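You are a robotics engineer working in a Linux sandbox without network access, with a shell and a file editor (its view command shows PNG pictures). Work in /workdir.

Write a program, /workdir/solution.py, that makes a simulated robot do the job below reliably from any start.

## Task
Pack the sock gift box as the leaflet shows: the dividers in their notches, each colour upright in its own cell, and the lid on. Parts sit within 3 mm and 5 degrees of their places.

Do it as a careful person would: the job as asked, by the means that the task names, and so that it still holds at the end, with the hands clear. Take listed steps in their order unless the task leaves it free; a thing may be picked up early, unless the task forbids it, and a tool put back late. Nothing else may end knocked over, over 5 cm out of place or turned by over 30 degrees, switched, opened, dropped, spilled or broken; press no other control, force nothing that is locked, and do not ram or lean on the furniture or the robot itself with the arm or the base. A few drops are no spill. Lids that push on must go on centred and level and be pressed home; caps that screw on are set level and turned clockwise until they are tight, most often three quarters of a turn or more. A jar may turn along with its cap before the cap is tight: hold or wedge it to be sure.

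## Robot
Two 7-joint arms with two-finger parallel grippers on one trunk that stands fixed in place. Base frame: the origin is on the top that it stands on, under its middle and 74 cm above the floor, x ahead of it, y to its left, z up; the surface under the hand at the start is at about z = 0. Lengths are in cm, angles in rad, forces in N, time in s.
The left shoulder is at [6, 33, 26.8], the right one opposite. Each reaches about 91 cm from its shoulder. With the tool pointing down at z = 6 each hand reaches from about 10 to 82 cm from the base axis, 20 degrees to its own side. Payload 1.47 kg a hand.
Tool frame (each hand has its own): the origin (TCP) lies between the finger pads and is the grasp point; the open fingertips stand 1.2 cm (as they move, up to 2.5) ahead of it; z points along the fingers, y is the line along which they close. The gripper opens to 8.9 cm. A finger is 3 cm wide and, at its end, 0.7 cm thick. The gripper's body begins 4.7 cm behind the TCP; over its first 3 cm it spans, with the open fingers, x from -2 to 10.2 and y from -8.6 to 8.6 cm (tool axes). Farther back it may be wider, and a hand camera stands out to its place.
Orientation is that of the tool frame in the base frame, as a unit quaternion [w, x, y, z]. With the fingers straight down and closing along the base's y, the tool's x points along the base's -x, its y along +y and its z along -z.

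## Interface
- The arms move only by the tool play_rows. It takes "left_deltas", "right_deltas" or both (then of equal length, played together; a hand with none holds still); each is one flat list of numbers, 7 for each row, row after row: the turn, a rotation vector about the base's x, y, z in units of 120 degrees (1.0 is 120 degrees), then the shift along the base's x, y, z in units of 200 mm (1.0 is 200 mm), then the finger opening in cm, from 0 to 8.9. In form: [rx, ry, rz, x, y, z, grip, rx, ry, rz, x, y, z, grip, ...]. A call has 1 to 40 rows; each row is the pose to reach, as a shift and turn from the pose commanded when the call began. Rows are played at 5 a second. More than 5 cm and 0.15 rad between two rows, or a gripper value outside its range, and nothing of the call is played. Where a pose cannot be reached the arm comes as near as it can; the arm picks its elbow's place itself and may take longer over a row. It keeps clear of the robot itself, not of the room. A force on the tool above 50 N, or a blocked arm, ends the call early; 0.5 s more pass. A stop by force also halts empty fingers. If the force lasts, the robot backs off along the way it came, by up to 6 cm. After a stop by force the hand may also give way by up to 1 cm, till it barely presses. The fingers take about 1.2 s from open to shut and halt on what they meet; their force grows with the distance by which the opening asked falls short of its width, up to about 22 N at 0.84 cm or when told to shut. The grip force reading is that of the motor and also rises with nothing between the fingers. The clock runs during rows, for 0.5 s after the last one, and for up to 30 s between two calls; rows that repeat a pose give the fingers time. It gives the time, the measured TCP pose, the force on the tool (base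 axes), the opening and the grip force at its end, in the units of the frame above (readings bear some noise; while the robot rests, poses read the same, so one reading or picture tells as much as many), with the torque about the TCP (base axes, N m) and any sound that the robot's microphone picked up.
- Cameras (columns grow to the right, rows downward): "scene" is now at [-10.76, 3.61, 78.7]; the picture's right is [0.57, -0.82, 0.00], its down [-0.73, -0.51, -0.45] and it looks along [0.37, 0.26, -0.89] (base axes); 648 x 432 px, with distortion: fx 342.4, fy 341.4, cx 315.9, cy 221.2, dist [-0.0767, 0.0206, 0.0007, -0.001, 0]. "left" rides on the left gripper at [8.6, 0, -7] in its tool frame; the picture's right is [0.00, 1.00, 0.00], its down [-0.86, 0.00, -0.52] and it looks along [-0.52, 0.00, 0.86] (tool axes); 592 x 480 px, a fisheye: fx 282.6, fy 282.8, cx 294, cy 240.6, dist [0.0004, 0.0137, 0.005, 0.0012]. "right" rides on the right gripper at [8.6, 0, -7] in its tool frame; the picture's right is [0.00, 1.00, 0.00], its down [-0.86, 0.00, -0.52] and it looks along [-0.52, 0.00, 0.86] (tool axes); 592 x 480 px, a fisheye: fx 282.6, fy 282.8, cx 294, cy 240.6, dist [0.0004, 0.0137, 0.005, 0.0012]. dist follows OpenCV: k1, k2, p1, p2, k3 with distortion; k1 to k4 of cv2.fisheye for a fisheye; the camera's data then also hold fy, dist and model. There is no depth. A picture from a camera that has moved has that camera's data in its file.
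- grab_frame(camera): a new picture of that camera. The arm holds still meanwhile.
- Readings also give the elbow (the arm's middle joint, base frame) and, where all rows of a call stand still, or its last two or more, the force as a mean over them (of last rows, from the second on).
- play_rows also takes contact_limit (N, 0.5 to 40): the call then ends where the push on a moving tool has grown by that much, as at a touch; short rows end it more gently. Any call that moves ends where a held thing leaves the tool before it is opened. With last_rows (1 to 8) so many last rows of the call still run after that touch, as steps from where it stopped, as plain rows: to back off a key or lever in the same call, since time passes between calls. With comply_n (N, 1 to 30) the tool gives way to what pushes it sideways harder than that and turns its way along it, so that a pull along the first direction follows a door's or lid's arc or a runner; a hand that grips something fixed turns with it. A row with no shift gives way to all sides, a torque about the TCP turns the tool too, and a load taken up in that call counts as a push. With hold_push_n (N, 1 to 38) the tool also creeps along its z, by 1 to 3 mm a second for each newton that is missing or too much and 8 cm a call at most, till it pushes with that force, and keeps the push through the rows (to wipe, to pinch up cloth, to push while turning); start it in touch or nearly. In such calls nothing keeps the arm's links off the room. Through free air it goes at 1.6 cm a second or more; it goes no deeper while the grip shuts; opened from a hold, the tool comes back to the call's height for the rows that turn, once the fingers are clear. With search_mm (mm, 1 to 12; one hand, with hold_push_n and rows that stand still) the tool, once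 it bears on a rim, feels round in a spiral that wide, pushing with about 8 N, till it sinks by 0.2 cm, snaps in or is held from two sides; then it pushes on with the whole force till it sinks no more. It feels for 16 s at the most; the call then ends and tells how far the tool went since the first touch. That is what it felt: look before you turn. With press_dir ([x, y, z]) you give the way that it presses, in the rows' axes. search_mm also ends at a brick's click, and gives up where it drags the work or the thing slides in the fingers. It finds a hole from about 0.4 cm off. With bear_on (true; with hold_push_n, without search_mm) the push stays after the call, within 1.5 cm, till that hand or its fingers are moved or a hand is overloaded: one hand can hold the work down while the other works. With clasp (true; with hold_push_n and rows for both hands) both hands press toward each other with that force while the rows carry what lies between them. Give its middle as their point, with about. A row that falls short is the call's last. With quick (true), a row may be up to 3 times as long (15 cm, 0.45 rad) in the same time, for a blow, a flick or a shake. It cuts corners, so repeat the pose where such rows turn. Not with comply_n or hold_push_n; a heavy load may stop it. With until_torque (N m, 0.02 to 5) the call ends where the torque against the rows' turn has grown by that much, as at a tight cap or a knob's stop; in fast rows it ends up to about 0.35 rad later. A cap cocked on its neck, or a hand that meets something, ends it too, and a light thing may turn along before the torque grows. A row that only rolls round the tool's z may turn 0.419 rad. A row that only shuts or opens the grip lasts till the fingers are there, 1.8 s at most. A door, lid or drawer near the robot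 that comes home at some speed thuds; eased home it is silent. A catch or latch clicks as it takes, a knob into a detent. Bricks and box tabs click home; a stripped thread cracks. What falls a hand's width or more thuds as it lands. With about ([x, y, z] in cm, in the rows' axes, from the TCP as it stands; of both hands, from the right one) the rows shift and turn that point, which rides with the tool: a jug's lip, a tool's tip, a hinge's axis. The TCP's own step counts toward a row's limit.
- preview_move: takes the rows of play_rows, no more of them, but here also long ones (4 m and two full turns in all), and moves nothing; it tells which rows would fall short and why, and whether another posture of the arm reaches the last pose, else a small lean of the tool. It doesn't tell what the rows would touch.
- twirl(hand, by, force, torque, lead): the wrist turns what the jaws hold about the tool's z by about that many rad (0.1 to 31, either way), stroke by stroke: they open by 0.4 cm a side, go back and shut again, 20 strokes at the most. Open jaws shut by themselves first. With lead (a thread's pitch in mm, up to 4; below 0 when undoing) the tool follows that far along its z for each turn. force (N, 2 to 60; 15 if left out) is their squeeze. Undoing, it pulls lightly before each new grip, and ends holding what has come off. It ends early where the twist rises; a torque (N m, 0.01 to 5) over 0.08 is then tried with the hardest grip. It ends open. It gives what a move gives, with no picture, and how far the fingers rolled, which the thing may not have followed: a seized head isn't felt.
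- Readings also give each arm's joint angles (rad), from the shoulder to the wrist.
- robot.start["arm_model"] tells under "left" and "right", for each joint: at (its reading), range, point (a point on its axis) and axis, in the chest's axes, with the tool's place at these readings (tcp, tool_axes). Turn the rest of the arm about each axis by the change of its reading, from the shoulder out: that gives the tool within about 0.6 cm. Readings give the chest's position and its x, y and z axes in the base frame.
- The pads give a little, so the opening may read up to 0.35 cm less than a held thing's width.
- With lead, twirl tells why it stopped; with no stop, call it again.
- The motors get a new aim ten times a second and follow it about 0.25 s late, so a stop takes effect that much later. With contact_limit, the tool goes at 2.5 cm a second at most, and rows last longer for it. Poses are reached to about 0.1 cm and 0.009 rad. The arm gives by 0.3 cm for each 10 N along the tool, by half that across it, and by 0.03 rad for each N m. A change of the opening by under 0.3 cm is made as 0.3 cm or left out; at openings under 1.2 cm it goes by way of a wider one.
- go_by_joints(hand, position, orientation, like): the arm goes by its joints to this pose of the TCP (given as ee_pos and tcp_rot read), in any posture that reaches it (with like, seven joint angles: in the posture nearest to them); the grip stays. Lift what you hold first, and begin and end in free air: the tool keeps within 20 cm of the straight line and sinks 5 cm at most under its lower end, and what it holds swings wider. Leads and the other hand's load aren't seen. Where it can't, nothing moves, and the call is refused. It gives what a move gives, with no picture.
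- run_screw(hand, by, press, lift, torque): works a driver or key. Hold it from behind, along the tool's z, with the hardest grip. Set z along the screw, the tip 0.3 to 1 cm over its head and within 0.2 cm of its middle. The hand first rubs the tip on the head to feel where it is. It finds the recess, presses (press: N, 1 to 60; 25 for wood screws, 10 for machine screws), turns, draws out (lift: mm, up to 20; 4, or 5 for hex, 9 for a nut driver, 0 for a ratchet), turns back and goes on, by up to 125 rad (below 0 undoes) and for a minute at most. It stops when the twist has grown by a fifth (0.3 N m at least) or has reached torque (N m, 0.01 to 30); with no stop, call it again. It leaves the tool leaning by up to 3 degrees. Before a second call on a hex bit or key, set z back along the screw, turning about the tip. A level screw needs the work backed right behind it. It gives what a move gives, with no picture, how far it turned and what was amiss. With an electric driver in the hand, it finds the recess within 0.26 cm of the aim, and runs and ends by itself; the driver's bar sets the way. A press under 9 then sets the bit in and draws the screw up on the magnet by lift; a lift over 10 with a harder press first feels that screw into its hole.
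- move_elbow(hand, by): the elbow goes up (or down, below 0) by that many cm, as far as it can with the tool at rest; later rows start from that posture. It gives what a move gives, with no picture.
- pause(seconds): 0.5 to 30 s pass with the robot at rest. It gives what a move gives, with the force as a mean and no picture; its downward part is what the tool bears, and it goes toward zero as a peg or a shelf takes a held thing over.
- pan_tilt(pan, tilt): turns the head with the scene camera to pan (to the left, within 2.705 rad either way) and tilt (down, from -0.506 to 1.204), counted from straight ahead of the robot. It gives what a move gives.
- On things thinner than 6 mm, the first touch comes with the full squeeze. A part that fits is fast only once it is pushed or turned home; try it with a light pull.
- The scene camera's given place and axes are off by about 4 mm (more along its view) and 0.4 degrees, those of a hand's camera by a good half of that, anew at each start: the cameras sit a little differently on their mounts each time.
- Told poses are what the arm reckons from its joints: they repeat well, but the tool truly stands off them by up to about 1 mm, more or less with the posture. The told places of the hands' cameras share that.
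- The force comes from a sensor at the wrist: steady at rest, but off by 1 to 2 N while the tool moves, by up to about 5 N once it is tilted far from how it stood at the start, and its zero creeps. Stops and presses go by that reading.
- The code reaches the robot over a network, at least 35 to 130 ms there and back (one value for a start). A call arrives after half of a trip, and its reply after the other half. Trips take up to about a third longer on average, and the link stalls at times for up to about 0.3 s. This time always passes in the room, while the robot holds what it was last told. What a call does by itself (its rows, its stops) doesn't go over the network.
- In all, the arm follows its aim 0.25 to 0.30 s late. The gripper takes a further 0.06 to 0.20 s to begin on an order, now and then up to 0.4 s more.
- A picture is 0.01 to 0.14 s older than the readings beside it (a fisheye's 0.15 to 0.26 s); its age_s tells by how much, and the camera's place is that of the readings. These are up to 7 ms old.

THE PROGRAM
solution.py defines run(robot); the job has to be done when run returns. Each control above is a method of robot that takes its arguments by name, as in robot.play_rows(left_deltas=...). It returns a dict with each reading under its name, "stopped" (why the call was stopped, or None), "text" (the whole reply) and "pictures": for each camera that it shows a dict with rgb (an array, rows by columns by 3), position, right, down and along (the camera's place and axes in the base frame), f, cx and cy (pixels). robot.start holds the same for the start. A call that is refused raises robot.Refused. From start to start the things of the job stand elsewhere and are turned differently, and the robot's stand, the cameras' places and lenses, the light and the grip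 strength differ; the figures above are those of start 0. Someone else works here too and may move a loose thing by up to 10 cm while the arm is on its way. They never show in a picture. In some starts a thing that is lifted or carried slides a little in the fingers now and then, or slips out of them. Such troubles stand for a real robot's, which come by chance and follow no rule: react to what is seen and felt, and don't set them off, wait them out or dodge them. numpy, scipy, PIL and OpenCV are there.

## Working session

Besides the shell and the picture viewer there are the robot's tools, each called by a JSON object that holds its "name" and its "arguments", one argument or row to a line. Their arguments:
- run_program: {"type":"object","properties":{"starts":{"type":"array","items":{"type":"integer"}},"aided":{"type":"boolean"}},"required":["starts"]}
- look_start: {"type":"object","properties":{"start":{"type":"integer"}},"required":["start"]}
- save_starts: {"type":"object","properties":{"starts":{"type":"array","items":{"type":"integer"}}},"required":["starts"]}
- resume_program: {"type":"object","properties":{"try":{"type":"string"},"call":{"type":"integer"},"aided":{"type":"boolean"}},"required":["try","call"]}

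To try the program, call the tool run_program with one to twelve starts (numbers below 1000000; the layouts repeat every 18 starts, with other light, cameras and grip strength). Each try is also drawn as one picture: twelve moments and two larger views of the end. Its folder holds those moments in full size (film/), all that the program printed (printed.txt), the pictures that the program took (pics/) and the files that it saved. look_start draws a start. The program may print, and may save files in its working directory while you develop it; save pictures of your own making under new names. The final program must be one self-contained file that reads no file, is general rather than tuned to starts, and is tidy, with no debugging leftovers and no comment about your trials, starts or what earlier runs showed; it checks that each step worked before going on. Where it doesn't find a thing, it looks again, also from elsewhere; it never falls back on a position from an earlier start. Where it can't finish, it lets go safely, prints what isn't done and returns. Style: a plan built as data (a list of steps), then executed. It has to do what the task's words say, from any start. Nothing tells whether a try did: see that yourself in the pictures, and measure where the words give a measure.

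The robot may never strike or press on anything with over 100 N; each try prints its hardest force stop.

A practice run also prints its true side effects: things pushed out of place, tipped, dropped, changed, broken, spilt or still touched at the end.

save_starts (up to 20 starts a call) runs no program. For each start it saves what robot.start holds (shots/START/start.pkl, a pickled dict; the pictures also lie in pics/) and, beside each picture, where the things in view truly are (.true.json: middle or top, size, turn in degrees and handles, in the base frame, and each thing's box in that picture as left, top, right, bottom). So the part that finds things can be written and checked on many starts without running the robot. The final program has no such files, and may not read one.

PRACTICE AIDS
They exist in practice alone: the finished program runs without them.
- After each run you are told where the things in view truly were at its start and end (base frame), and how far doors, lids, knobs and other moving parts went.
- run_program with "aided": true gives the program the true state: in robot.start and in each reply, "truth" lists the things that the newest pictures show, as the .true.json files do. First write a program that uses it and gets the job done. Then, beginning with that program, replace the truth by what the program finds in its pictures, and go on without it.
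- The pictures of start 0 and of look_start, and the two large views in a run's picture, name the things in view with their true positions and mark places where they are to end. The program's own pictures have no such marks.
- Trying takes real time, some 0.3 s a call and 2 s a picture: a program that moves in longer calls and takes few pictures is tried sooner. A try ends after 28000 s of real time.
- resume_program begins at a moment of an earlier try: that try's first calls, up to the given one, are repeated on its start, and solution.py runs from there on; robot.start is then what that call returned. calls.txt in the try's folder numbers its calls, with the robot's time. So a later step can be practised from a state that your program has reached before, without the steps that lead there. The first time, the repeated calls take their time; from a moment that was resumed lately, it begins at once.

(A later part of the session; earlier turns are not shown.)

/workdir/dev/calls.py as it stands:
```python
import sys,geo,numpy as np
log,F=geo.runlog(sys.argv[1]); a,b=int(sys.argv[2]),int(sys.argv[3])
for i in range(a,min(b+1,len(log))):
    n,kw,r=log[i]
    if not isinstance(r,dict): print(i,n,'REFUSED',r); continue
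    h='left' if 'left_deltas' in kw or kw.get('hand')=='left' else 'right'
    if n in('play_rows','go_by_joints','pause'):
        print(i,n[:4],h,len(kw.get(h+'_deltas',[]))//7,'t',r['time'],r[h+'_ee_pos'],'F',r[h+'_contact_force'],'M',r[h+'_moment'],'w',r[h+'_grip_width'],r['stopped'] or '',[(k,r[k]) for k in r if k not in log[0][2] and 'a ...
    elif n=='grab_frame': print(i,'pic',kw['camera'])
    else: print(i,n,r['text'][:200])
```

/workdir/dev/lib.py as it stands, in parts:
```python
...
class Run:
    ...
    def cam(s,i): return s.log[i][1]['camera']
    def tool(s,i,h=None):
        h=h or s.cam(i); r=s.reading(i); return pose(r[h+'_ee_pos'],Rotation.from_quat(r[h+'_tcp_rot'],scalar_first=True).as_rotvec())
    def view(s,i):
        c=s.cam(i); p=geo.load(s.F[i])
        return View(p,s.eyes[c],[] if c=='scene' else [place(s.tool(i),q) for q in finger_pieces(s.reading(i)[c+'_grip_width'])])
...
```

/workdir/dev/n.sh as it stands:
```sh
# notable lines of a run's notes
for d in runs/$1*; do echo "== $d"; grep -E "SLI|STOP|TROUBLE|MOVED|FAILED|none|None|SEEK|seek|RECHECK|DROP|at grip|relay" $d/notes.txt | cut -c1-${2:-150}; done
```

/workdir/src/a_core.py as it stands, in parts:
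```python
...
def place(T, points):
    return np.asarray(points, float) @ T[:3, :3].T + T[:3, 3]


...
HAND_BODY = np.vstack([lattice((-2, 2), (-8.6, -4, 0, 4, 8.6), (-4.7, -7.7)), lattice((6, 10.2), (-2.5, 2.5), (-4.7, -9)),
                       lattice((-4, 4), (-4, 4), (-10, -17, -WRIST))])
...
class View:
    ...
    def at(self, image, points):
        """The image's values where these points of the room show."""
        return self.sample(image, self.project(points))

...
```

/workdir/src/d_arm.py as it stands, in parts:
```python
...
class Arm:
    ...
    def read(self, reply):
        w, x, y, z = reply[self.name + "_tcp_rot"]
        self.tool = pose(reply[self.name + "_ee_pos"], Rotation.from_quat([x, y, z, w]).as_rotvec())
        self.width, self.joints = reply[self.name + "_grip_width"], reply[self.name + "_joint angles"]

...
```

{"name": "run_program", "arguments": {
  "starts": [3,2,6,7,8,9],
  "aided": true
}}

```text
start 3: the program ran to its end; ended at 709 s after 382 calls; force stops 0; side effects: none; picture: runs/017_start3/film.png
truly, at the start (base frame, cm): sock box middle [23.2, 15.5, 2.2], turned -95.0 degrees; long divider middle [35.5, 44.6, 3.1], turned -92.0 degrees; short divider middle [25.3, 44.9, 3.1], turned -92.0 degrees; short divider middle [28.7, 44.8, 3.1], turned -92.0 degrees; short divider middle [32.1, 44.7, 3.1], turned -92.0 degrees; red sock roll middle [37.0, -20.8, 3.1], turned -75.0 degrees; orange sock roll middle [9.0, -8.1, 3.1], turned -51.0 degrees; yellow sock roll middle [40.1, -12.5, 3.1], turned 22.0 degrees; green sock roll middle [21.1, -2.5, 3.1], turned 43.0 degrees; white sock roll middle [29.9, -1.4, 3.1], turned 96.0 degrees; blue sock roll middle [42.1, -1.3, 3.1], turned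 170.0 degrees; pink sock roll middle [21.3, -12.9, 3.1], turned 169.0 degrees; purple sock roll middle [30.0, -12.8, 3.1], turned -115.0 degrees; sock box lid middle [40.4, 17.7, 3.2], turned -91.0 degrees; leaflet middle [60.6, 12.4, 13.3], turned -90.0 degrees; slotted block middle [30.4, 44.7, 1.2], turned -92.0 degrees
truly, at the end (base frame, cm): sock box middle [22.5, 15.3, 2.2], turned -95.0 degrees; long divider middle [22.5, 15.3, 2.3], turned -95.0 degrees; short divider middle [23.1, 21.1, 2.3], turned 175.0 degrees; short divider middle [22.5, 15.3, 2.3], turned 175.0 degrees; short divider middle [22.0, 9.6, 2.3], turned 175.0 degrees; red sock roll middle [26.2, 23.7, 3.5], turned -65.0 degrees; orange sock roll middle [25.6, 17.9, 3.5], turned -87.0 degrees; yellow sock roll middle [25.1, 12.2, 3.5], turned -43.0 degrees; green sock roll middle [24.6, 6.3, 3.5], turned 47.0 degrees; white sock roll middle [20.4, 24.2, 3.5], turned 121.0 degrees; blue sock roll middle [19.9, 18.4, 3.5], turned 150.0 degrees; pink sock roll middle [19.4, 12.6, 3.5], turned -166.0 degrees; purple sock roll middle [18.9, 6.9, 3.5], turned -90.0 degrees; sock box lid middle [22.6, 15.3, 6.2], turned -95.0 degrees; taped stock carton middle [58.0, -36.0, 6.5], turned -88.0 degrees; slotted block middle [30.5, 44.7, 1.2], turned -92.0 degrees
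cpu 34

start 2: the program ran to its end; ended at 698 s after 376 calls; force stops 0; side effects: none; picture: runs/017_start2/film.png
truly, at the start (base frame, cm): sock box middle [22.9, 26.6, 2.2], turned -79.0 degrees; long divider middle [37.7, 56.5, 3.1], turned -90.0 degrees; short divider middle [27.5, 56.5, 3.1], turned -90.0 degrees; short divider middle [30.9, 56.5, 3.1], turned -90.0 degrees; short divider middle [34.3, 56.5, 3.1], turned -90.0 degrees; red sock roll middle [39.7, -10.8, 3.1], turned -104.0 degrees; orange sock roll middle [25.5, -13.0, 3.1], turned -80.0 degrees; yellow sock roll middle [40.3, -2.3, 3.1], turned 14.0 degrees; green sock roll middle [16.9, 8.9, 3.1], turned 74.0 degrees; white sock roll middle [30.4, 7.5, 3.1], turned 98.0 degrees; blue sock roll middle [38.8, 6.5, 3.1], turned 161.0 degrees; pink sock roll middle [11.8, -1.2, 3.1], turned -153.0 degrees; purple sock roll middle [23.6, -4.4, 3.1], turned -151.0 degrees; sock box lid middle [42.3, 26.2, 3.2], turned -93.0 degrees; leaflet middle [62.4, 25.0, 13.3], turned -90.0 degrees; slotted block middle [32.6, 56.5, 1.2], turned -90.0 degrees
truly, at the end (base frame, cm): sock box middle [23.5, 26.4, 2.2], turned -79.0 degrees; long divider middle [23.5, 26.3, 2.3], turned -79.0 degrees; short divider middle [22.3, 32.0, 2.3], turned 12.0 degrees; short divider middle [24.6, 20.7, 2.3], turned -169.0 degrees; short divider middle [23.4, 26.4, 2.3], turned -169.0 degrees; red sock roll middle [24.7, 35.6, 3.5], turned -48.0 degrees; orange sock roll middle [25.7, 29.7, 3.5], turned -54.0 degrees; yellow sock roll middle [27.0, 24.0, 3.5], turned -5.0 degrees; green sock roll middle [28.0, 18.4, 3.5], turned 117.0 degrees; white sock roll middle [18.8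, 34.3, 3.5], turned 124.0 degrees; blue sock roll middle [20.0, 28.6, 3.5], turned -38.0 degrees; pink sock roll middle [21.1, 22.9, 3.5], turned -171.0 degrees; purple sock roll middle [22.3, 17.3, 3.5], turned -139.0 degrees; sock box lid middle [23.4, 26.3, 6.2], turned -79.0 degrees; slotted block middle [32.6, 56.5, 1.2], turned -90.0 degrees; taped stock carton middle [58.0, -26.0, 6.5], turned -88.0 degrees
cpu 30

start 6: the program ran to its end; ended at 726 s after 397 calls; force stops 0; side effects: none; picture: runs/017_start6/film.png
truly, at the start (base frame, cm): sock box middle [24.2, 20.1, 2.2], turned -80.0 degrees; long divider middle [22.9, 46.3, 3.1], turned -126.0 degrees; short divider middle [14.7, 52.3, 3.1], turned -126.0 degrees; short divider middle [17.4, 50.3, 3.1], turned -126.0 degrees; short divider middle [20.2, 48.3, 3.1], turned -126.0 degrees; red sock roll middle [35.9, -16.5, 3.1], turned -72.0 degrees; orange sock roll middle [27.2, -14.8, 3.1], turned -59.0 degrees; yellow sock roll middle [47.8, -1.6, 3.1], turned 7.0 degrees; green sock roll middle [10.2, 2.8, 3.1], turned 73.0 degrees; white sock roll middle [29.5, 2.6, 3.1], turned 95.0 degrees; blue sock roll middle [43.7, 7.8, 3.1], turned 165.0 degrees; pink sock roll middle [11.9, -8.0, 3.1], turned 155.0 degrees; purple sock roll middle [30.0, -5.6, 3.1], turned -105.0 degrees; sock box lid middle [42.3, 25.3, 3.2], turned -90.0 degrees; leaflet middle [61.9, 18.4, 13.3], turned -91.0 degrees; taped stock carton middle [58.0, -31.0, 6.5], turned -88.0 degrees
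truly, at the end (base frame, cm): sock box middle [23.8, 18.5, 2.2], turned -80.0 degrees; long divider middle [23.8, 18.5, 2.3], turned 100.0 degrees; short divider middle [24.8, 12.8, 2.3], turned -169.0 degrees; short divider middle [23.8, 18.5, 2.3], turned -170.0 degrees; short divider middle [22.8, 24.2, 2.3], turned -170.0 degrees; red sock roll middle [25.1, 27.6, 3.5], turned -62.0 degrees; orange sock roll middle [26.1, 21.8, 3.5], turned -81.0 degrees; yellow sock roll middle [27.1, 16.1, 3.5], turned -43.0 degrees; green sock roll middle [28.1, 10.5, 3.5], turned 23.0 degrees; white sock roll middle [19.4, 26.6, 3.5], turned 121.0 degrees; blue sock roll middle [20.4, 20.9, 3.5], turned -140.0 degrees; pink sock roll middle [21.4, 15.2, 3.5], turned 150.0 degrees; purple sock roll middle [22.4, 9.4, 3.5], turned -81.0 degrees; sock box lid middle [23.7, 18.5, 6.2], turned -80.0 degrees; slotted block middle [18.6, 49.4, 1.2], turned -127.0 degrees; taped stock carton middle [58.0, -31.0, 6.5], turned -88.0 degrees
cpu 32

start 7: the program ran to its end; ended at 744 s after 396 calls; force stops 0; side effects: none; picture: runs/017_start7/film.png
truly, at the start (base frame, cm): sock box middle [25.0, 21.0, 2.2], turned -97.0 degrees; long divider middle [22.0, 49.5, 3.1], turned -53.0 degrees; short divider middle [14.0, 43.3, 3.1], turned -53.0 degrees; short divider middle [16.6, 45.3, 3.1], turned -53.0 degrees; short divider middle [19.3, 47.4, 3.1], turned -53.0 degrees; red sock roll middle [33.0, -14.2, 3.1], turned -95.0 degrees; orange sock roll middle [21.9, -14.0, 3.1], turned -79.0 degrees; yellow sock roll middle [45.8, -7.0, 3.1], turned 2.0 degrees; green sock roll middle [21.1, 2.8, 3.1], turned 58.0 degrees; white sock roll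 middle [29.5, 2.0, 3.1], turned 93.0 degrees; blue sock roll middle [42.7, 1.7, 3.1], turned 121.0 degrees; pink sock roll middle [14.0, -6.6, 3.1], turned -143.0 degrees; purple sock roll middle [30.0, -6.5, 3.1], turned -121.0 degrees; sock box lid middle [41.9, 20.9, 3.2], turned -93.0 degrees; leaflet middle [61.3, 20.3, 13.3], turned -90.0 degrees; taped stock carton middle [58.0, -31.0, 6.5], turned -88.0 degrees
truly, at the end (base frame, cm): sock box middle [24.0, 20.4, 2.2], turned -97.0 degrees; long divider middle [24.1, 20.4, 2.3], turned -98.0 degrees; short divider middle [24.8, 26.2, 2.3], turned 172.0 degrees; short divider middle [24.0, 20.5, 2.3], turned 172.0 degrees; short divider middle [23.3, 14.7, 2.3], turned 173.0 degrees; red sock roll middle [28.1, 28.7, 3.5], turned -58.0 degrees; orange sock roll middle [27.3, 23.0, 3.5], turned -57.0 degrees; yellow sock roll middle [26.6, 17.2, 3.5], turned -66.0 degrees; green sock roll middle [25.7, 11.4, 3.5], turned 50.0 degrees; white sock roll middle [22.3, 29.5, 3.5], turned 115.0 degrees; blue sock roll middle [21.5, 23.7, 3.5], turned 8.0 degrees; pink sock roll middle [20.8, 18.0, 3.5], turned -136.0 degrees; purple sock roll middle [20.0, 12.1, 3.5], turned -99.0 degrees; sock box lid middle [24.1, 20.4, 6.2], turned -98.0 degrees; slotted block middle [17.9, 46.3, 1.2], turned -53.0 degrees; taped stock carton middle [58.0, -31.0, 6.5], turned -88.0 degrees
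cpu 32

start 8: the program ran to its end; ended at 507 s after 377 calls; force stops 0; side effects: none; picture: runs/017_start8/film.png
truly, at the start (base frame, cm): sock box middle [25.1, 23.9, 2.2], turned -90.0 degrees; long divider middle [24.5, 52.2, 3.1], turned -111.0 degrees; short divider middle [15.0, 55.8, 3.1], turned -111.0 degrees; short divider middle [18.2, 54.6, 3.1], turned -111.0 degrees; short divider middle [21.3, 53.4, 3.1], turned -111.0 degrees; red sock roll middle [36.5, -10.5, 3.1], turned -94.0 degrees; orange sock roll middle [17.3, -13.4, 3.1], turned -69.0 degrees; yellow sock roll middle [43.8, -1.3, 3.1], turned -4.0 degrees; green sock roll middle [11.9, 10.5, 3.1], turned 69.0 degrees; white sock roll middle [24.5, 6.5, 3.1], turned 94.0 degrees; blue sock roll middle [44.4, 12.5, 3.1], turned 119.0 degrees; pink sock roll middle [32.2, 6.7, 3.1], turned -173.0 degrees; purple sock roll middle [26.7, -4.9, 3.1], turned -97.0 degrees; sock box lid middle [40.9, 31.9, 3.2], turned -87.0 degrees; leaflet middle [60.6, 18.8, 13.3], turned -89.0 degrees; slotted block middle [19.8, 54.0, 1.2], turned -111.0 degrees
truly, at the end (base frame, cm): sock box middle [24.4, 23.6, 2.2], turned -89.0 degrees; long divider middle [24.4, 23.6, 2.3], turned 91.0 degrees; short divider middle [24.4, 17.8, 2.3], turned -179.0 degrees; short divider middle [24.4, 23.6, 2.3], turned -179.0 degrees; short divider middle [24.3, 29.4, 2.3], turned -179.0 degrees; red sock roll middle [27.1, 32.3, 3.5], turned -93.0 degrees; orange sock roll middle [17.3, -13.4, 3.1], turned -69.0 degrees; yellow sock roll middle [43.8, -1.3, 3.1], turned -4.0 degrees; green sock roll middle [11.9, 10.5, 3.1], turned 69.0 degrees; white sock roll middle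 [24.5, 6.5, 3.1], turned 94.0 degrees; blue sock roll middle [44.4, 12.5, 3.1], turned 119.0 degrees; pink sock roll middle [32.2, 6.7, 3.1], turned -173.0 degrees; purple sock roll middle [26.7, -4.9, 3.1], turned -97.0 degrees; sock box lid middle [40.9, 31.9, 3.2], turned -87.0 degrees; slotted block middle [19.7, 54.0, 1.2], turned -111.0 degrees; taped stock carton middle [58.0, -26.0, 6.5], turned -88.0 degrees
FAILED
cpu 18

start 9: the program ran to its end; ended at 681 s after 373 calls; force stops 0; side effects: none; picture: runs/017_start9/film.png
truly, at the start (base frame, cm): sock box middle [24.8, 21.5, 2.2], turned -92.0 degrees; long divider middle [33.2, 49.3, 3.1], turned -117.0 degrees; short divider middle [24.0, 53.9, 3.1], turned -117.0 degrees; short divider middle [27.1, 52.3, 3.1], turned -117.0 degrees; short divider middle [30.1, 50.8, 3.1], turned -117.0 degrees; red sock roll middle [30.3, -16.5, 3.1], turned -116.0 degrees; orange sock roll middle [19.0, -14.9, 3.1], turned -44.0 degrees; yellow sock roll middle [38.8, -6.8, 3.1], turned 6.0 degrees; green sock roll middle [21.8, 3.0, 3.1], turned 62.0 degrees; white sock roll middle [30.0, 1.5, 3.1], turned 98.0 degrees; blue sock roll middle [41.7, 1.5, 3.1], turned 149.0 degrees; pink sock roll middle [18.4, -6.0, 3.1], turned -131.0 degrees; purple sock roll middle [27.7, -7.8, 3.1], turned -108.0 degrees; sock box lid middle [41.8, 19.9, 3.2], turned -83.0 degrees; slotted block middle [28.6, 51.6, 1.2], turned -117.0 degrees; leaflet middle [62.6, 18.1, 13.3], turned -90.0 degrees
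truly, at the end (base frame, cm): sock box middle [25.8, 21.1, 2.2], turned -92.0 degrees; long divider middle [25.8, 21.1, 2.3], turned -92.0 degrees; short divider middle [25.9, 26.9, 2.3], turned 178.0 degrees; short divider middle [25.5, 15.3, 2.3], turned 178.0 degrees; short divider middle [25.8, 21.1, 2.3], turned 178.0 degrees; red sock roll middle [28.9, 29.7, 3.5], turned -88.0 degrees; orange sock roll middle [28.9, 23.9, 3.5], turned -15.0 degrees; yellow sock roll middle [28.6, 18.2, 3.5], turned -72.0 degrees; green sock roll middle [28.4, 12.3, 3.5], turned 61.0 degrees; white sock roll middle [23.2, 30.0, 3.5], turned 111.0 degrees; blue sock roll middle [23.1, 24.0, 3.5], turned 132.0 degrees; pink sock roll middle [22.7, 18.4, 3.5], turned -133.0 degrees; purple sock roll middle [22.6, 12.6, 3.5], turned -95.0 degrees; sock box lid middle [25.8, 21.1, 6.2], turned -92.0 degrees; slotted block middle [28.6, 51.6, 1.2], turned -117.0 degrees; taped stock carton middle [58.0, -31.0, 6.5], turned -88.0 degrees
cpu 27
```

```bash
cd /workdir && sh dev/n.sh "017_start" 170 | cut -c1-170
```

```text
== runs/017_start2
153 TROUBLE the fingers met something on the way to the red
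162   SEEK red [ 39.   -10.25   0.  ] (([ 39.71, -10.68,   3.1 ]), 0) truth [([39.7, -10.8, 3.1], -104.0, 0)]
230 TROUBLE the green is not where it was
238   SEEK green [16.75  9.    0.  ] (([13.02, 15.52,  3.1 ]), 0) truth [([12.9, 15.5, 3.1], 75.0, 0)]
== runs/017_start3
237 TROUBLE the green is not where it was
250   SEEK green [20.25 -3.    0.  ] (([25.84, -5.5 ,  3.1 ]), 0) truth [([25.7, -5.3, 3.1], 38.0, 0)]
356   check None
356 RECHECK green
== runs/017_start6
50   STOPPED 1.65 (0, 0) 4
51   STOPPED 1.66 (0, 0) 7
54   SLID [ 0.38 -0.03  0.03] 5.5 err [-0.11  0.55  0.01] tilt 6 vs 5.4
57   SLID [-0.27 -0.02  0.05] 5.4 err [-0.02 -0.05 -0.01] tilt 0 vs 0.1
64   STOPPED 2.28 (0.1, 0.1) 4
65   STOPPED 2.16 (0.1, 0.1) 7
68   SLID [ 0.36 -0.02  0.09] 7.0 err [-0.13  0.62  0.01] tilt 7 vs 7.1
71   SLID [ 0.39 -0.05  0.01] 7.1 err [-0.2   0.62  0.04] tilt 1 vs 0.3
207   at grip None
207 TROUBLE the orange is not between the fingers
219   SEEK orange [ 27.75 -14.5    0.  ] (([ 37.1 , -14.69,   3.1 ]), 0) truth [([37.2, -14.6, 3.1], -61.0, 0)]
371   check None
371 RECHECK green
== runs/017_start7
51   STOPPED 2.02 (0, 0) 4
52   STOPPED 1.97 (0, 0) 7
62   STOPPED 2.36 (0.1, 0.1) 4
63   STOPPED 2.16 (0.1, 0.1) 7
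66   SLID [ 0.37 -0.05 -0.03] 3.8 err [0.06 0.61 0.04] tilt 4 vs 4.2
69   SLID [-0.21 -0.03 -0.05] 3.7 err [ 0.04  0.02 -0.03] tilt 0 vs 0.2
72   SLID [-0.19 -0.04 -0.04] 3.7 err [-0.05  0.01 -0.02] tilt 0 vs 0.2
79   STOPPED 1.72 (-0.1, -0.1) 4
80   STOPPED 1.58 (-0.1, -0.1) 7
83   SLID [ 0.21 -0.05  0.08] 10.2 err [ 0.04  0.66 -0.04] tilt 10 vs 9.8
86   SLID [ 0.24 -0.05 -0.05] 10.2 err [ 0.08  0.73 -0.04] tilt 0 vs 0.3
165   SEEK short divider [28 30  0] (([13.86, 43.31,  3.1 ]), 0) truth [([13.8, 43.2, 3.1], -53.0, 0), ([24.3, 20.4, 2.3], 172.0, 0), ([23.5, 14.6, 2.3], 173.0, 0)]
370 RECHECK green
== runs/017_start8
187   at grip None
187 TROUBLE the orange is not between the fingers
205   SEEK orange [ 17.5  -13.25   0.  ] (([ 17.18, -13.33,   3.1 ]), 0) truth [([17.3, -13.4, 3.1], -69.0, 0)]
224   at grip None
224 TROUBLE the orange is not between the fingers
242   SEEK orange [ 17.18 -13.33   0.  ] (([ 17.14, -13.33,   3.1 ]), 0) truth [([17.3, -13.4, 3.1], -69.0, 0)]
261   at grip None
261 TROUBLE the orange is not between the fingers
279   SEEK orange [ 17.14 -13.33   0.  ] (([ 17.18, -13.33,   3.1 ]), 0) truth [([17.3, -13.4, 3.1], -69.0, 0)]
298   at grip None
298 TROUBLE the orange is not between the fingers
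316   SEEK orange [ 17.18 -13.33   0.  ] (([ 17.19, -13.35,   3.1 ]), 0) truth [([17.3, -13.4, 3.1], -69.0, 0)]
335   at grip None
335 TROUBLE the orange is not between the fingers
353   SEEK orange [ 17.19 -13.35   0.  ] (([ 17.18, -13.31,   3.1 ]), 0) truth [([17.3, -13.4, 3.1], -69.0, 0)]
372   at grip None
372 TROUBLE the orange is not between the fingers
372 FAILED pack ['orange']
== runs/017_start9
343 TROUBLE the grip on the lid was 0.0 cm wide
351   SEEK lid [42.15 20.31  0.  ] (([43.76, 26.7 ,  3.19]), 0) truth [([43.8, 26.7, 3.2], -84.0, 0)]
```

```bash
cd /workdir && sed -n '/^17[0-9]/,/^226/p' runs/017_start8/notes.txt | cut -c1-150; python dev/calls.py 17_8 181 188 | cut -c1-200; echo; sed -n '/^14[0-9]/,/^165/p' runs/017_start2/notes.txt | cut -c1-150;  python dev/calls.py 17_2 148 154 | cut -c1-220; cat dev/mont.py
```

```text
181 preview_move every row is in reach
182 play right 23 t 327.9 [17.36, -12.65, 12.42] F [0.0, 0.2, 0.9] M [-0.03, -0.02, 0.01] w 7.15  
183 pic right
184 play right 3 t 329.4 [17.05, -12.75, 11.46] F [0.1, 0.2, 1.0] M [-0.02, 0.0, 0.01] w 7.15  
185 play right 7 t 331.5 [17.03, -12.71, 8.85] F [0.1, 0.1, 0.7] M [-0.02, 0.0, -0.01] w 7.15  
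186 play right 8 t 333.8 [17.23, -13.31, 6.45] F [0.2, -0.1, 0.6] M [0.01, 0.01, 0.0] w 7.15  
187 pic right
188 paus right 0 t 336.1 [17.24, -13.3, 6.47] F [0.1, -0.1, 0.7] M [0.02, -0.01, 0.01] w 7.15  

149 red right cost 4.6 
151     spiral 0.85 0.93
153 TROUBLE the fingers met something on the way to the red
162     spiral 0.61 0.99
162   SEEK red [ 39.   -10.25   0.  ] (([ 39.71, -10.68,   3.1 ]), 0) truth [([39.7, -10.8, 3.1], -104.0, 0)]
164 red right cost 3.9 
166     spiral 0.81 0.85
170     spiral 0.79 0.33
174     match 0.93
174   in hand [-0.06  0.    0.06] 0.0 err [-0.07 -0.02  0.04] tilt 0 vs 0.2
180     spiral 0.74 0.85
180   check (([-0.07,  0.07,  0.  ]), 'err [-0.03  0.02  0.  ] tilt 0 vs 0.0')
185 orange right cost 1.1 
187     spiral 0.86 0.8
191     spiral 0.81 0.49
195     match 0.95
195   in hand [-0.02 -0.    0.02] -0.3 err [0.05 0.05 0.03] tilt 0 vs 0.1
201     spiral 0.87 0.87
201   check (([ 0.07, -0.  ,  0.  ]), 'err [ 0.08 -0.01  0.  ] tilt 0 vs 0.0')
206 yellow right cost 2.2 
209     spiral 0.86 0.92
213     spiral 0.81 0.71
217     match 0.9
217   in hand [-0.05  0.    0.01] 0.4 err [-0.07  0.06 -0.02] tilt 0 vs 0.5
223     spiral 0.8 0.95
223   check (([0.03, 0.1 , 0.  ]), 'err [-0.02  0.07  0.  ] tilt 0 vs 0.0')
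228 green right cost 1.1 
230     spiral 0.23 0.0
230 TROUBLE the green is not where it was
238     spiral 0.66 0.97
238   SEEK green [16.75  9.    0.  ] (([13.02, 15.52,  3.1 ]), 0) truth [([12.9, 15.5, 3.1], 75.0, 0)]
242 green left cost 1.1 
244     spiral 0.77 0.79
248     spiral 0.75 0.73
252     match 0.91
252   in hand [ 0.06 -0.    0.03] -0.5 err [ 0.07  0.06 -0.04] tilt 0 vs 0.5
258     spiral 0.81 0.87
258   check (([-0.02, -0.1 ,  0.  ]), 'err [-0.08  0.04  0.  ] tilt 0 vs 0.0')
267 white right cost 2.5 
269     spiral 0.87 0.93
273     spiral 0.82 0.77
277     match 0.93
277   in hand [ 0.02 -0.    0.07] 0.3 err [0.07 0.08 0.04] tilt 0 vs 0.4
283     spiral 0.82 0.97
283   check (([ 0.03, -0.05,  0.  ]), 'err [0.09 0.05 0.  ] tilt 0 vs 0.0')
287 blue right cost 2.2 
290     spiral 0.84 0.96
294     spiral 0.8 0.8
299     match 0.89
299   in hand [ 0.11 -0.    0.04] -0.4 err [ 0.02 -0.01 -0.04] tilt 0 vs 0.4
305     spiral 0.81 0.96
305   check (([-0.02, -0.03,  0.  ]), 'err [0.04 0.03 0.  ] tilt 0 vs 0.0')
311 pink right cost 1.8 
313     spiral 0.88 0.92
317     spiral 0.84 0.73
321     match 0.89
321   in hand [0.02 0.   0.07] 0.3 err [ 0.03 -0.02 -0.06] tilt 0 vs 0.4
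327     spiral 0.84 0.98
327   check (([ 0.  , -0.05,  0.  ]), 'err [0.08 0.04 0.  ] tilt 0 vs 0.0')
332 purple right cost 1.8 
334     spiral 0.83 0.9
338     spiral 0.8 0.78
342     match 0.89
342   in hand [ 0.03 -0.    0.09] 0.3 err [-0.   -0.04 -0.06] tilt 0 vs 0.3
348     spiral 0.82 0.93
348   check (([-0.09, -0.  ,  0.  ]), 'err [0.05 0.05 0.  ] tilt 0 vs 0.0')
352     spiral 0.65 0.95
352   check (([-0.17,  0.14,  0.  ]), 'err [0.01 0.08 0.  ] tilt 0 vs 0.0')
352     spiral 0.69 0.9
352   check (([0.07, 0.03, 0.  ]), 'err [0.1  0.03 0.  ] tilt 0 vs 0.0')
352     spiral 0.66 0.94
352   check (([0.09, 0.09, 0.  ]), 'err [0.01 0.04 0.  ] tilt 0 vs 0.0')
352     spiral 0.6 0.55
352   check (([ 0.02, -0.09,  0.  ]), 'err [-0.03 -0.01  0.  ] tilt 0 vs 0.0')
352     spiral 0.88 1.0
352   check (([ 0.03, -0.05,  0.  ]), 'err [ 0.08 -0.01  0.  ] tilt 0 vs 0.0')
352     spiral 0.85 0.99
352   check (([ 0.  , -0.07,  0.  ]), 'err [-0.    0.03  0.  ] tilt 0 vs 0.0')
352     spiral 0.71 0.99
352   check (([ 0.03, -0.07,  0.  ]), 'err [0.06 0.02 0.  ] tilt 0 vs 0.0')
352     spiral 0.72 0.97
352   check (([-0.05, -0.03,  0.  ]), 'err [0.03 0.02 0.  ] tilt 0 vs 0.0')
356 lid left cost 1.3 
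366     support 0.90
366   in hand [-0.07  0.01  0.16] 0.2 err [ 0.03 -0.   -0.13] tilt 0 vs 0.2
373   check (([-0.01, -0.08, -0.  ]), 'err [ 0.01  0.03 -0.  ] tilt 0 vs 0.0')
148 preview_move every row is in reach
149 preview_move every row is in reach
150 play right 16 t 260.8 [38.64, -10.86, 12.35] F [-0.1, 0.0, 0.3] M [0.0, 0.0, -0.01] w 7.16  
151 pic right
152 play right 3 t 262.1 [39.37, -11.32, 11.36] F [0.0, 0.1, 0.1] M [-0.02, 0.01, -0.01] w 7.16  
153 play right 7 t 263.9 [39.38, -11.27, 9.52] F [-0.1, 0.0, 0.1] M [0.01, 0.0, -0.02] w 7.16 stopped in row 6 (right hand): the force on the tool changed by as much as was asked; the commanded pose now lies on the row's
154 paus right 0 t 265.9 [39.39, -11.27, 9.54] F [-0.1, 0.0, 0.2] M [0.0, 0.01, -0.02] w 7.16  
import sys,os
from PIL import Image, ImageDraw
import geo
def mont(files,out,cols=3,scale=1,names=None):
    ims=[Image.open(f).convert('RGB') for f in files]
    w=int(max(i.width for i in ims)*scale); h=int(max(i.height for i in ims)*scale)
    W=Image.new('RGB',(w*min(cols,len(ims)),h*((len(ims)+cols-1)//cols)))
    for k,(i,f) in enumerate(zip(ims,names or files)):
        i=i.resize((int(i.width*scale),int(i.height*scale)),Image.LANCZOS); ImageDraw.Draw(i).text((2,2),f.split('/')[-1],fill=(255,255,0)); W.paste(i,(k%cols*w,k//cols*h))
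    W.save(out)
if __name__=='__main__':
    if os.path.exists('out/z.png'): os.remove('out/z.png')
    run,cols,scale=sys.argv[1],int(sys.argv[2]),float(sys.argv[3])
    log,F=geo.runlog(run)
    mont([F[int(n)] for n in sys.argv[4:]],'out/z.png',cols,scale,sys.argv[4:])
```

```bash
cd /workdir && grep -E "^(18[0-9]|22[0-9]) " runs/017_start8/notes.txt | cut -c1-150
cat > /tmp/t.py <<'E'
exec(open('dev/lib.py').read())
R=Run('17_2')
T=R.tool(153,'right'); print(T); B=place(T,HAND_BODY); print(B[B[:,0]>43])
for t in R.log[0][2]['truth']:
    if 'sock' not in t['name'] and 'divider' not in t['name']: print({k:v for k,v in t.items() if k!='boxes'})
E
python /tmp/t.py | cut -c1-400; python dev/mont.py 17_8 2 1 183 187
```

```text
181 orange right cost 3.2 
183     spiral 0.87 0.77
187     spiral 0.83 0.12
187   at grip None
187 TROUBLE the orange is not between the fingers
220     spiral 0.83 0.76
224     spiral 0.82 0.13
224   at grip None
224 TROUBLE the orange is not between the fingers
[[  0.483   0.865   0.136  39.38 ]
 [  0.836  -0.502   0.22  -11.27 ]
 [  0.259   0.007  -0.966   9.52 ]
 [  0.      0.      0.      1.   ]]
[[ 45.209 -18.297  13.605]
 [ 44.801 -18.959  16.502]
 [ 43.166 -12.642  14.607]
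 [ 47.143 -14.953  14.641]
 [ 46.735 -15.614  17.538]
 [ 43.803  -8.544  15.632]
 [ 43.217  -9.492  19.785]
 [ 45.833  -5.032  16.719]
 [ 45.248  -5.98   20.872]
 [ 43.411 -12.138  20.244]]
{'name': 'leaflet', 'centre': [62.4, 25.0, 13.3], 'size': [42.0, 19.3, 26.5], 'yaw': -90.0, 'tilt': 0, 'foot_top_z': [0.0, 26.5]}
{'name': 'slotted block', 'centre': [32.6, 56.5, 1.2], 'size': [10.0, 13.4, 2.3], 'yaw': -90.0, 'tilt': 0, 'foot_top_z': [0.0, 2.3]}
```

View /workdir/out/z.png

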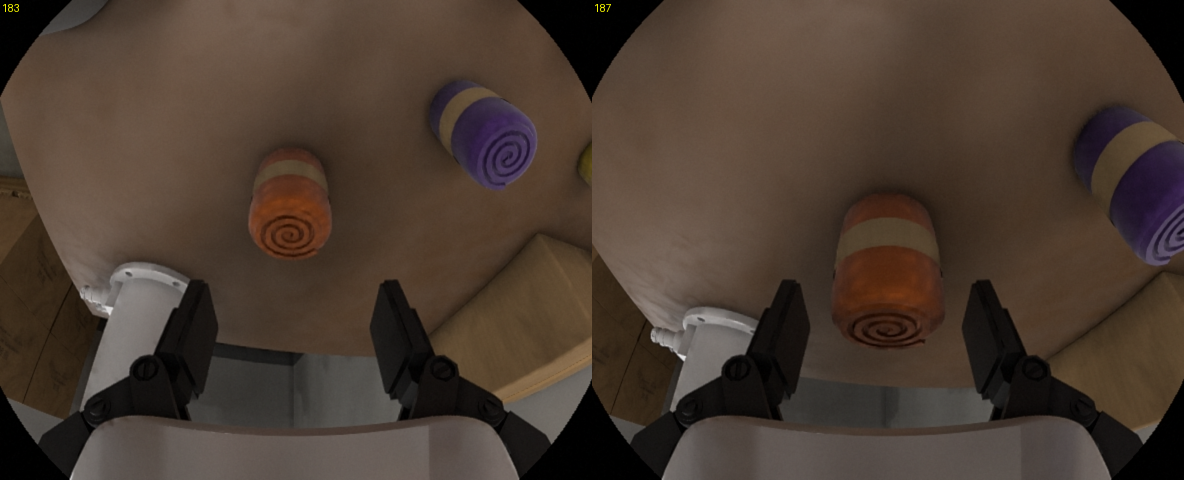

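```bash
cd /workdir && cat > /tmp/t.py <<'E'
exec(open('dev/lib.py').read())
ims=[]
for n in ['17_2','17_3','17_6','17_7','17_8','17_9','16_0','16_5']:
    R=Run(n); i=[k for k in range(len(R.log)) if R.log[k][0]=='grab_frame' and R.cam(k)=='scene'][1]
    v=R.view(i)
    print(n,[(t['centre'],t['size']) for t in R.log[i][2]['truth'] if 'carton' in t['name']], v.at(v.tone,np.array([[[50,-30,13],[46,-30,6],[55,-25,13],[50,-2,0],[40,-30,0.]]]))[0].round(2).tolist())
    t=cv2.GaussianBlur(v.tone,(0,0),1.5)
    bare=(np.abs(t[...,:2]).max(-1)<0.07)
    im=v.lens['rgb'].copy(); im[~bare]=im[~bare]//2+[0,0,120]
    ims.append(cv2.resize(im,None,fx=.6,fy=.6))
cv2.imwrite('out/z.png',np.vstack([np.hstack(ims[:4]),np.hstack(ims[4:])])[...,::-1])
E
python /tmp/t.py
```

```text
17_2 [([58.0, -26.0, 6.5], [30.0, 26.0, 13.0])] [[-0.019999999552965164, 0.10999999940395355, 0.36000001430511475], [-0.019999999552965164, 0.11999999731779099, 0.019999999552965164], [-0.009999999776482582, 0.15000000596046448, 0.3199999928474426], [0.019999999552965164, 0.029999999329447746, -0.09000000357627869], [0.009999999776482582, 0.009999999776482582, -0.11999999731779099]]
17_3 [([58.0, -36.0, 6.5], [30.0, 26.0, 13.0])] [[-0.029999999329447746, 0.11999999731779099, 0.3799999952316284], [0.009999999776482582, 0.1599999964237213, -0.11999999731779099], [-0.019999999552965164, 0.17000000178813934, 0.38999998569488525], [0.0, 0.0, -0.20000000298023224], [0.0, 0.029999999329447746, -0.09000000357627869]]
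17_6 [([58.0, -31.0, 6.5], [30.0, 26.0, 13.0])] [[-0.029999999329447746, 0.11999999731779099, 0.33000001311302185], [-0.009999999776482582, 0.12999999523162842, 0.009999999776482582], [-0.029999999329447746, 0.10000000149011612, 0.3700000047683716], [-0.05999999865889549, 0.3400000035762787, 0.029999999329447746], [0.009999999776482582, 0.009999999776482582, -0.11999999731779099]]
17_7 [([58.0, -31.0, 6.5], [30.0, 26.0, 13.0])] [[-0.029999999329447746, 0.09000000357627869, 0.3799999952316284], [-0.029999999329447746, 0.09000000357627869, 0.17000000178813934], [-0.05000000074505806, 0.07000000029802322, 0.44999998807907104], [0.019999999552965164, 0.03999999910593033, -0.17000000178813934], [0.0, 0.019999999552965164, -0.09000000357627869]]
17_8 [([58.0, -26.0, 6.5], [30.0, 26.0, 13.0])] [[-0.029999999329447746, 0.11999999731779099, 0.3799999952316284], [-0.019999999552965164, 0.1599999964237213, 0.05999999865889549], [-0.029999999329447746, 0.12999999523162842, 0.33000001311302185], [-0.09000000357627869, 0.6899999976158142, 0.25], [0.019999999552965164, 0.029999999329447746, -0.12999999523162842]]
17_9 [([58.0, -31.0, 6.5], [30.0, 26.0, 13.0])] [[-0.029999999329447746, 0.10000000149011612, 0.36000001430511475], [-0.019999999552965164, 0.10999999940395355, 0.03999999910593033], [-0.029999999329447746, 0.10000000149011612, 0.4099999964237213], [0.029999999329447746, 0.029999999329447746, -0.10000000149011612], [0.009999999776482582, 0.029999999329447746, -0.12999999523162842]]
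16_0 [([58.0, -21.0, 6.5], [30.0, 26.0, 13.0])] [[-0.029999999329447746, 0.09000000357627869, 0.36000001430511475], [-0.029999999329447746, 0.11999999731779099, 0.05000000074505806], [-0.029999999329447746, 0.10999999940395355, 0.36000001430511475], [0.029999999329447746, 0.029999999329447746, -0.12999999523162842], [0.019999999552965164, 0.03999999910593033, -0.1599999964237213]]
16_5 [([58.0, -21.0, 6.5], [30.0, 26.0, 13.0])] [[-0.029999999329447746, 0.09000000357627869, 0.3400000035762787], [-0.0, 0.14000000059604645, -0.05000000074505806], [-0.029999999329447746, 0.10000000149011612, 0.36000001430511475], [0.029999999329447746, 0.05000000074505806, -0.25], [0.029999999329447746, 0.03999999910593033, -0.17000000178813934]]
```

View /workdir/out/z.png

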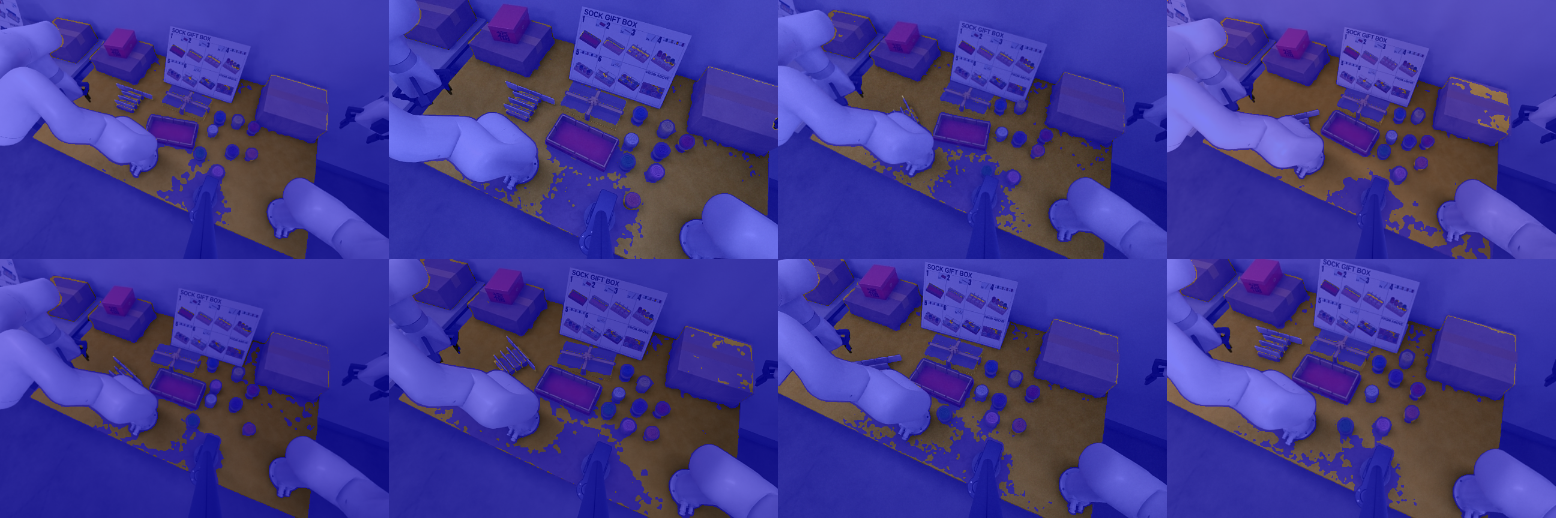

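```bash
cd /workdir && for s in 6 7; do sed -n '3,22p' runs/017_start$s/notes.txt | cut -c1-120; done; python dev/calls.py 17_6 43 54 | cut -c1-130;python dev/calls.py 17_7 44 53 | cut -c1-130; cat dev/tr.py | head -20
```

```text
31 long divider left cost 0.1 
43     support 0.71
43   in hand [-0.05 -0.04 -0.07] -0.0 err [-0.06 -0.04  0.05] tilt 0 vs 0.0
50   STOPPED 1.65 (0, 0) 4
51   STOPPED 1.66 (0, 0) 7
54     support 0.70
54   SLID [ 0.38 -0.03  0.03] 5.5 err [-0.11  0.55  0.01] tilt 6 vs 5.4
57     support 0.82
57   SLID [-0.27 -0.02  0.05] 5.4 err [-0.02 -0.05 -0.01] tilt 0 vs 0.1
64   STOPPED 2.28 (0.1, 0.1) 4
65   STOPPED 2.16 (0.1, 0.1) 7
68     support 0.70
68   SLID [ 0.36 -0.02  0.09] 7.0 err [-0.13  0.62  0.01] tilt 7 vs 7.1
71     support 0.76
71   SLID [ 0.39 -0.05  0.01] 7.1 err [-0.2   0.62  0.04] tilt 1 vs 0.3
84     support 0.96
84   check (([ 0.  ,  0.  , -0.01]), 'err [-0.21  0.67 -0.01] tilt 0 vs 0.4')
91 short divider left cost 0.1 
103     support 0.79
103   in hand [0.04 0.02 0.01] -0.1 err [-0.13 -0.01 -0.05] tilt 0 vs 0.2
32 long divider left cost 0.1 
44     support 0.87
44   in hand [-0.05 -0.04 -0.02] -0.3 err [-0.03 -0.01  0.05] tilt 0 vs 0.4
51   STOPPED 2.02 (0, 0) 4
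52   STOPPED 1.97 (0, 0) 7
55     support 0.49
55   in hand [-0.08 -0.03 -0.01] 1.4 err [-0.03 -0.03  0.03] tilt 2 vs 1.7
62   STOPPED 2.36 (0.1, 0.1) 4
63   STOPPED 2.16 (0.1, 0.1) 7
66     support 0.85
66   SLID [ 0.37 -0.05 -0.03] 3.8 err [0.06 0.61 0.04] tilt 4 vs 4.2
69     support 0.85
69   SLID [-0.21 -0.03 -0.05] 3.7 err [ 0.04  0.02 -0.03] tilt 0 vs 0.2
72     support 0.49
72   SLID [-0.19 -0.04 -0.04] 3.7 err [-0.05  0.01 -0.02] tilt 0 vs 0.2
79   STOPPED 1.72 (-0.1, -0.1) 4
80   STOPPED 1.58 (-0.1, -0.1) 7
83     support 0.61
83   SLID [ 0.21 -0.05  0.08] 10.2 err [ 0.04  0.66 -0.04] tilt 10 vs 9.8
86     support 0.88
43 pic right
44 play left 3 t 95.0 [23.81, 22.28, 9.19] F [0.1, 0.1, -0.2] M [-0.03, 0.01, 0.0] w 0.28  
45 play left 14 t 98.5 [23.78, 22.24, 7.25] F [0.0, 0.3, 0.2] M [-0.05, 0.0, 0.0] w 0.28  
46 play left 5 t 100.1 [23.86, 21.79, 7.23] F [-0.2, 0.4, 0.1] M [-0.07, -0.03, 0.01] w 0.28  
47 play left 5 t 101.3 [23.94, 21.68, 6.95] F [0.0, 0.2, 0.5] M [-0.01, -0.02, 0.0] w 0.28 stopped in row 3 (left hand): the force
48 play left 4 t 102.8 [23.91, 21.68, 6.94] F [0.4, 0.7, 6.1] M [0.49, 0.03, -0.06] w 0.28  
49 play left 3 t 104.0 [23.94, 21.71, 6.93] F [0.2, -1.5, 6.4] M [0.49, 0.06, 0.0] w 0.28  
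50 play left 18 t 106.0 [23.95, 21.72, 6.18] F [0.2, -0.3, 2.4] M [0.2, 0.02, -0.01] w 0.32 stopped in row 7 (left hand): the forc
51 play left 15 t 107.1 [23.9, 21.76, 6.19] F [-0.2, 0.0, 1.2] M [0.12, 0.01, 0.02] w 0.32 stopped in row 3 (left hand): the force
52 play left 5 t 108.7 [23.79, 22.03, 9.32] F [-0.1, 0.2, 0.0] M [-0.02, -0.01, 0.0] w 0.28  
53 pic left
54 pic right
44 pic right
45 play left 3 t 95.8 [25.29, 23.11, 9.23] F [0.0, -0.1, 0.0] M [0.01, 0.01, 0.0] w 0.28  
46 play left 14 t 99.2 [25.26, 23.11, 7.22] F [0.1, 0.0, 0.1] M [0.0, 0.01, 0.0] w 0.28  
47 play left 5 t 100.9 [25.23, 22.62, 7.21] F [0.1, 0.3, 0.1] M [0.0, 0.0, 0.0] w 0.28  
48 play left 5 t 102.3 [25.22, 22.57, 6.93] F [0.1, 0.0, 0.6] M [0.04, -0.01, 0.0] w 0.28 stopped in row 4 (left hand): the force 
49 play left 3 t 103.5 [25.23, 22.6, 6.96] F [0.1, -0.4, 3.3] M [0.32, -0.04, -0.01] w 0.28  
50 play left 3 t 104.8 [25.22, 22.62, 6.94] F [0.0, -2.0, 4.7] M [0.37, -0.07, -0.03] w 0.28  
51 play left 18 t 106.3 [25.22, 22.72, 6.6] F [-0.6, -0.1, 1.8] M [0.18, -0.03, 0.04] w 0.32 stopped in row 5 (left hand): the for
52 play left 17 t 107.7 [25.22, 22.73, 6.55] F [-0.4, 0.0, 1.1] M [0.08, -0.01, 0.02] w 0.32 stopped in row 4 (left hand): the for
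53 play left 5 t 109.3 [25.15, 22.96, 9.38] F [0.2, -0.1, -0.1] M [0.01, 0.02, 0.0] w 0.28  
import sys,geo
log,F=geo.runlog(sys.argv[1]); a,b=int(sys.argv[2]),int(sys.argv[3]); names=sys.argv[4:]; last={}
for i in range(a,min(b+1,len(log))):
    if log[i][0]=='grab_frame':
        print(i,log[i][1]['camera'],[(t['name'].split()[0],*t['centre'],t['yaw'],t['tilt']) for t in log[i][2].get('truth',[]) if any(n in t['name'] for n in names) and 'lid' not in t['name'] or 'lid' in names and 'lid' in t['name']])
```

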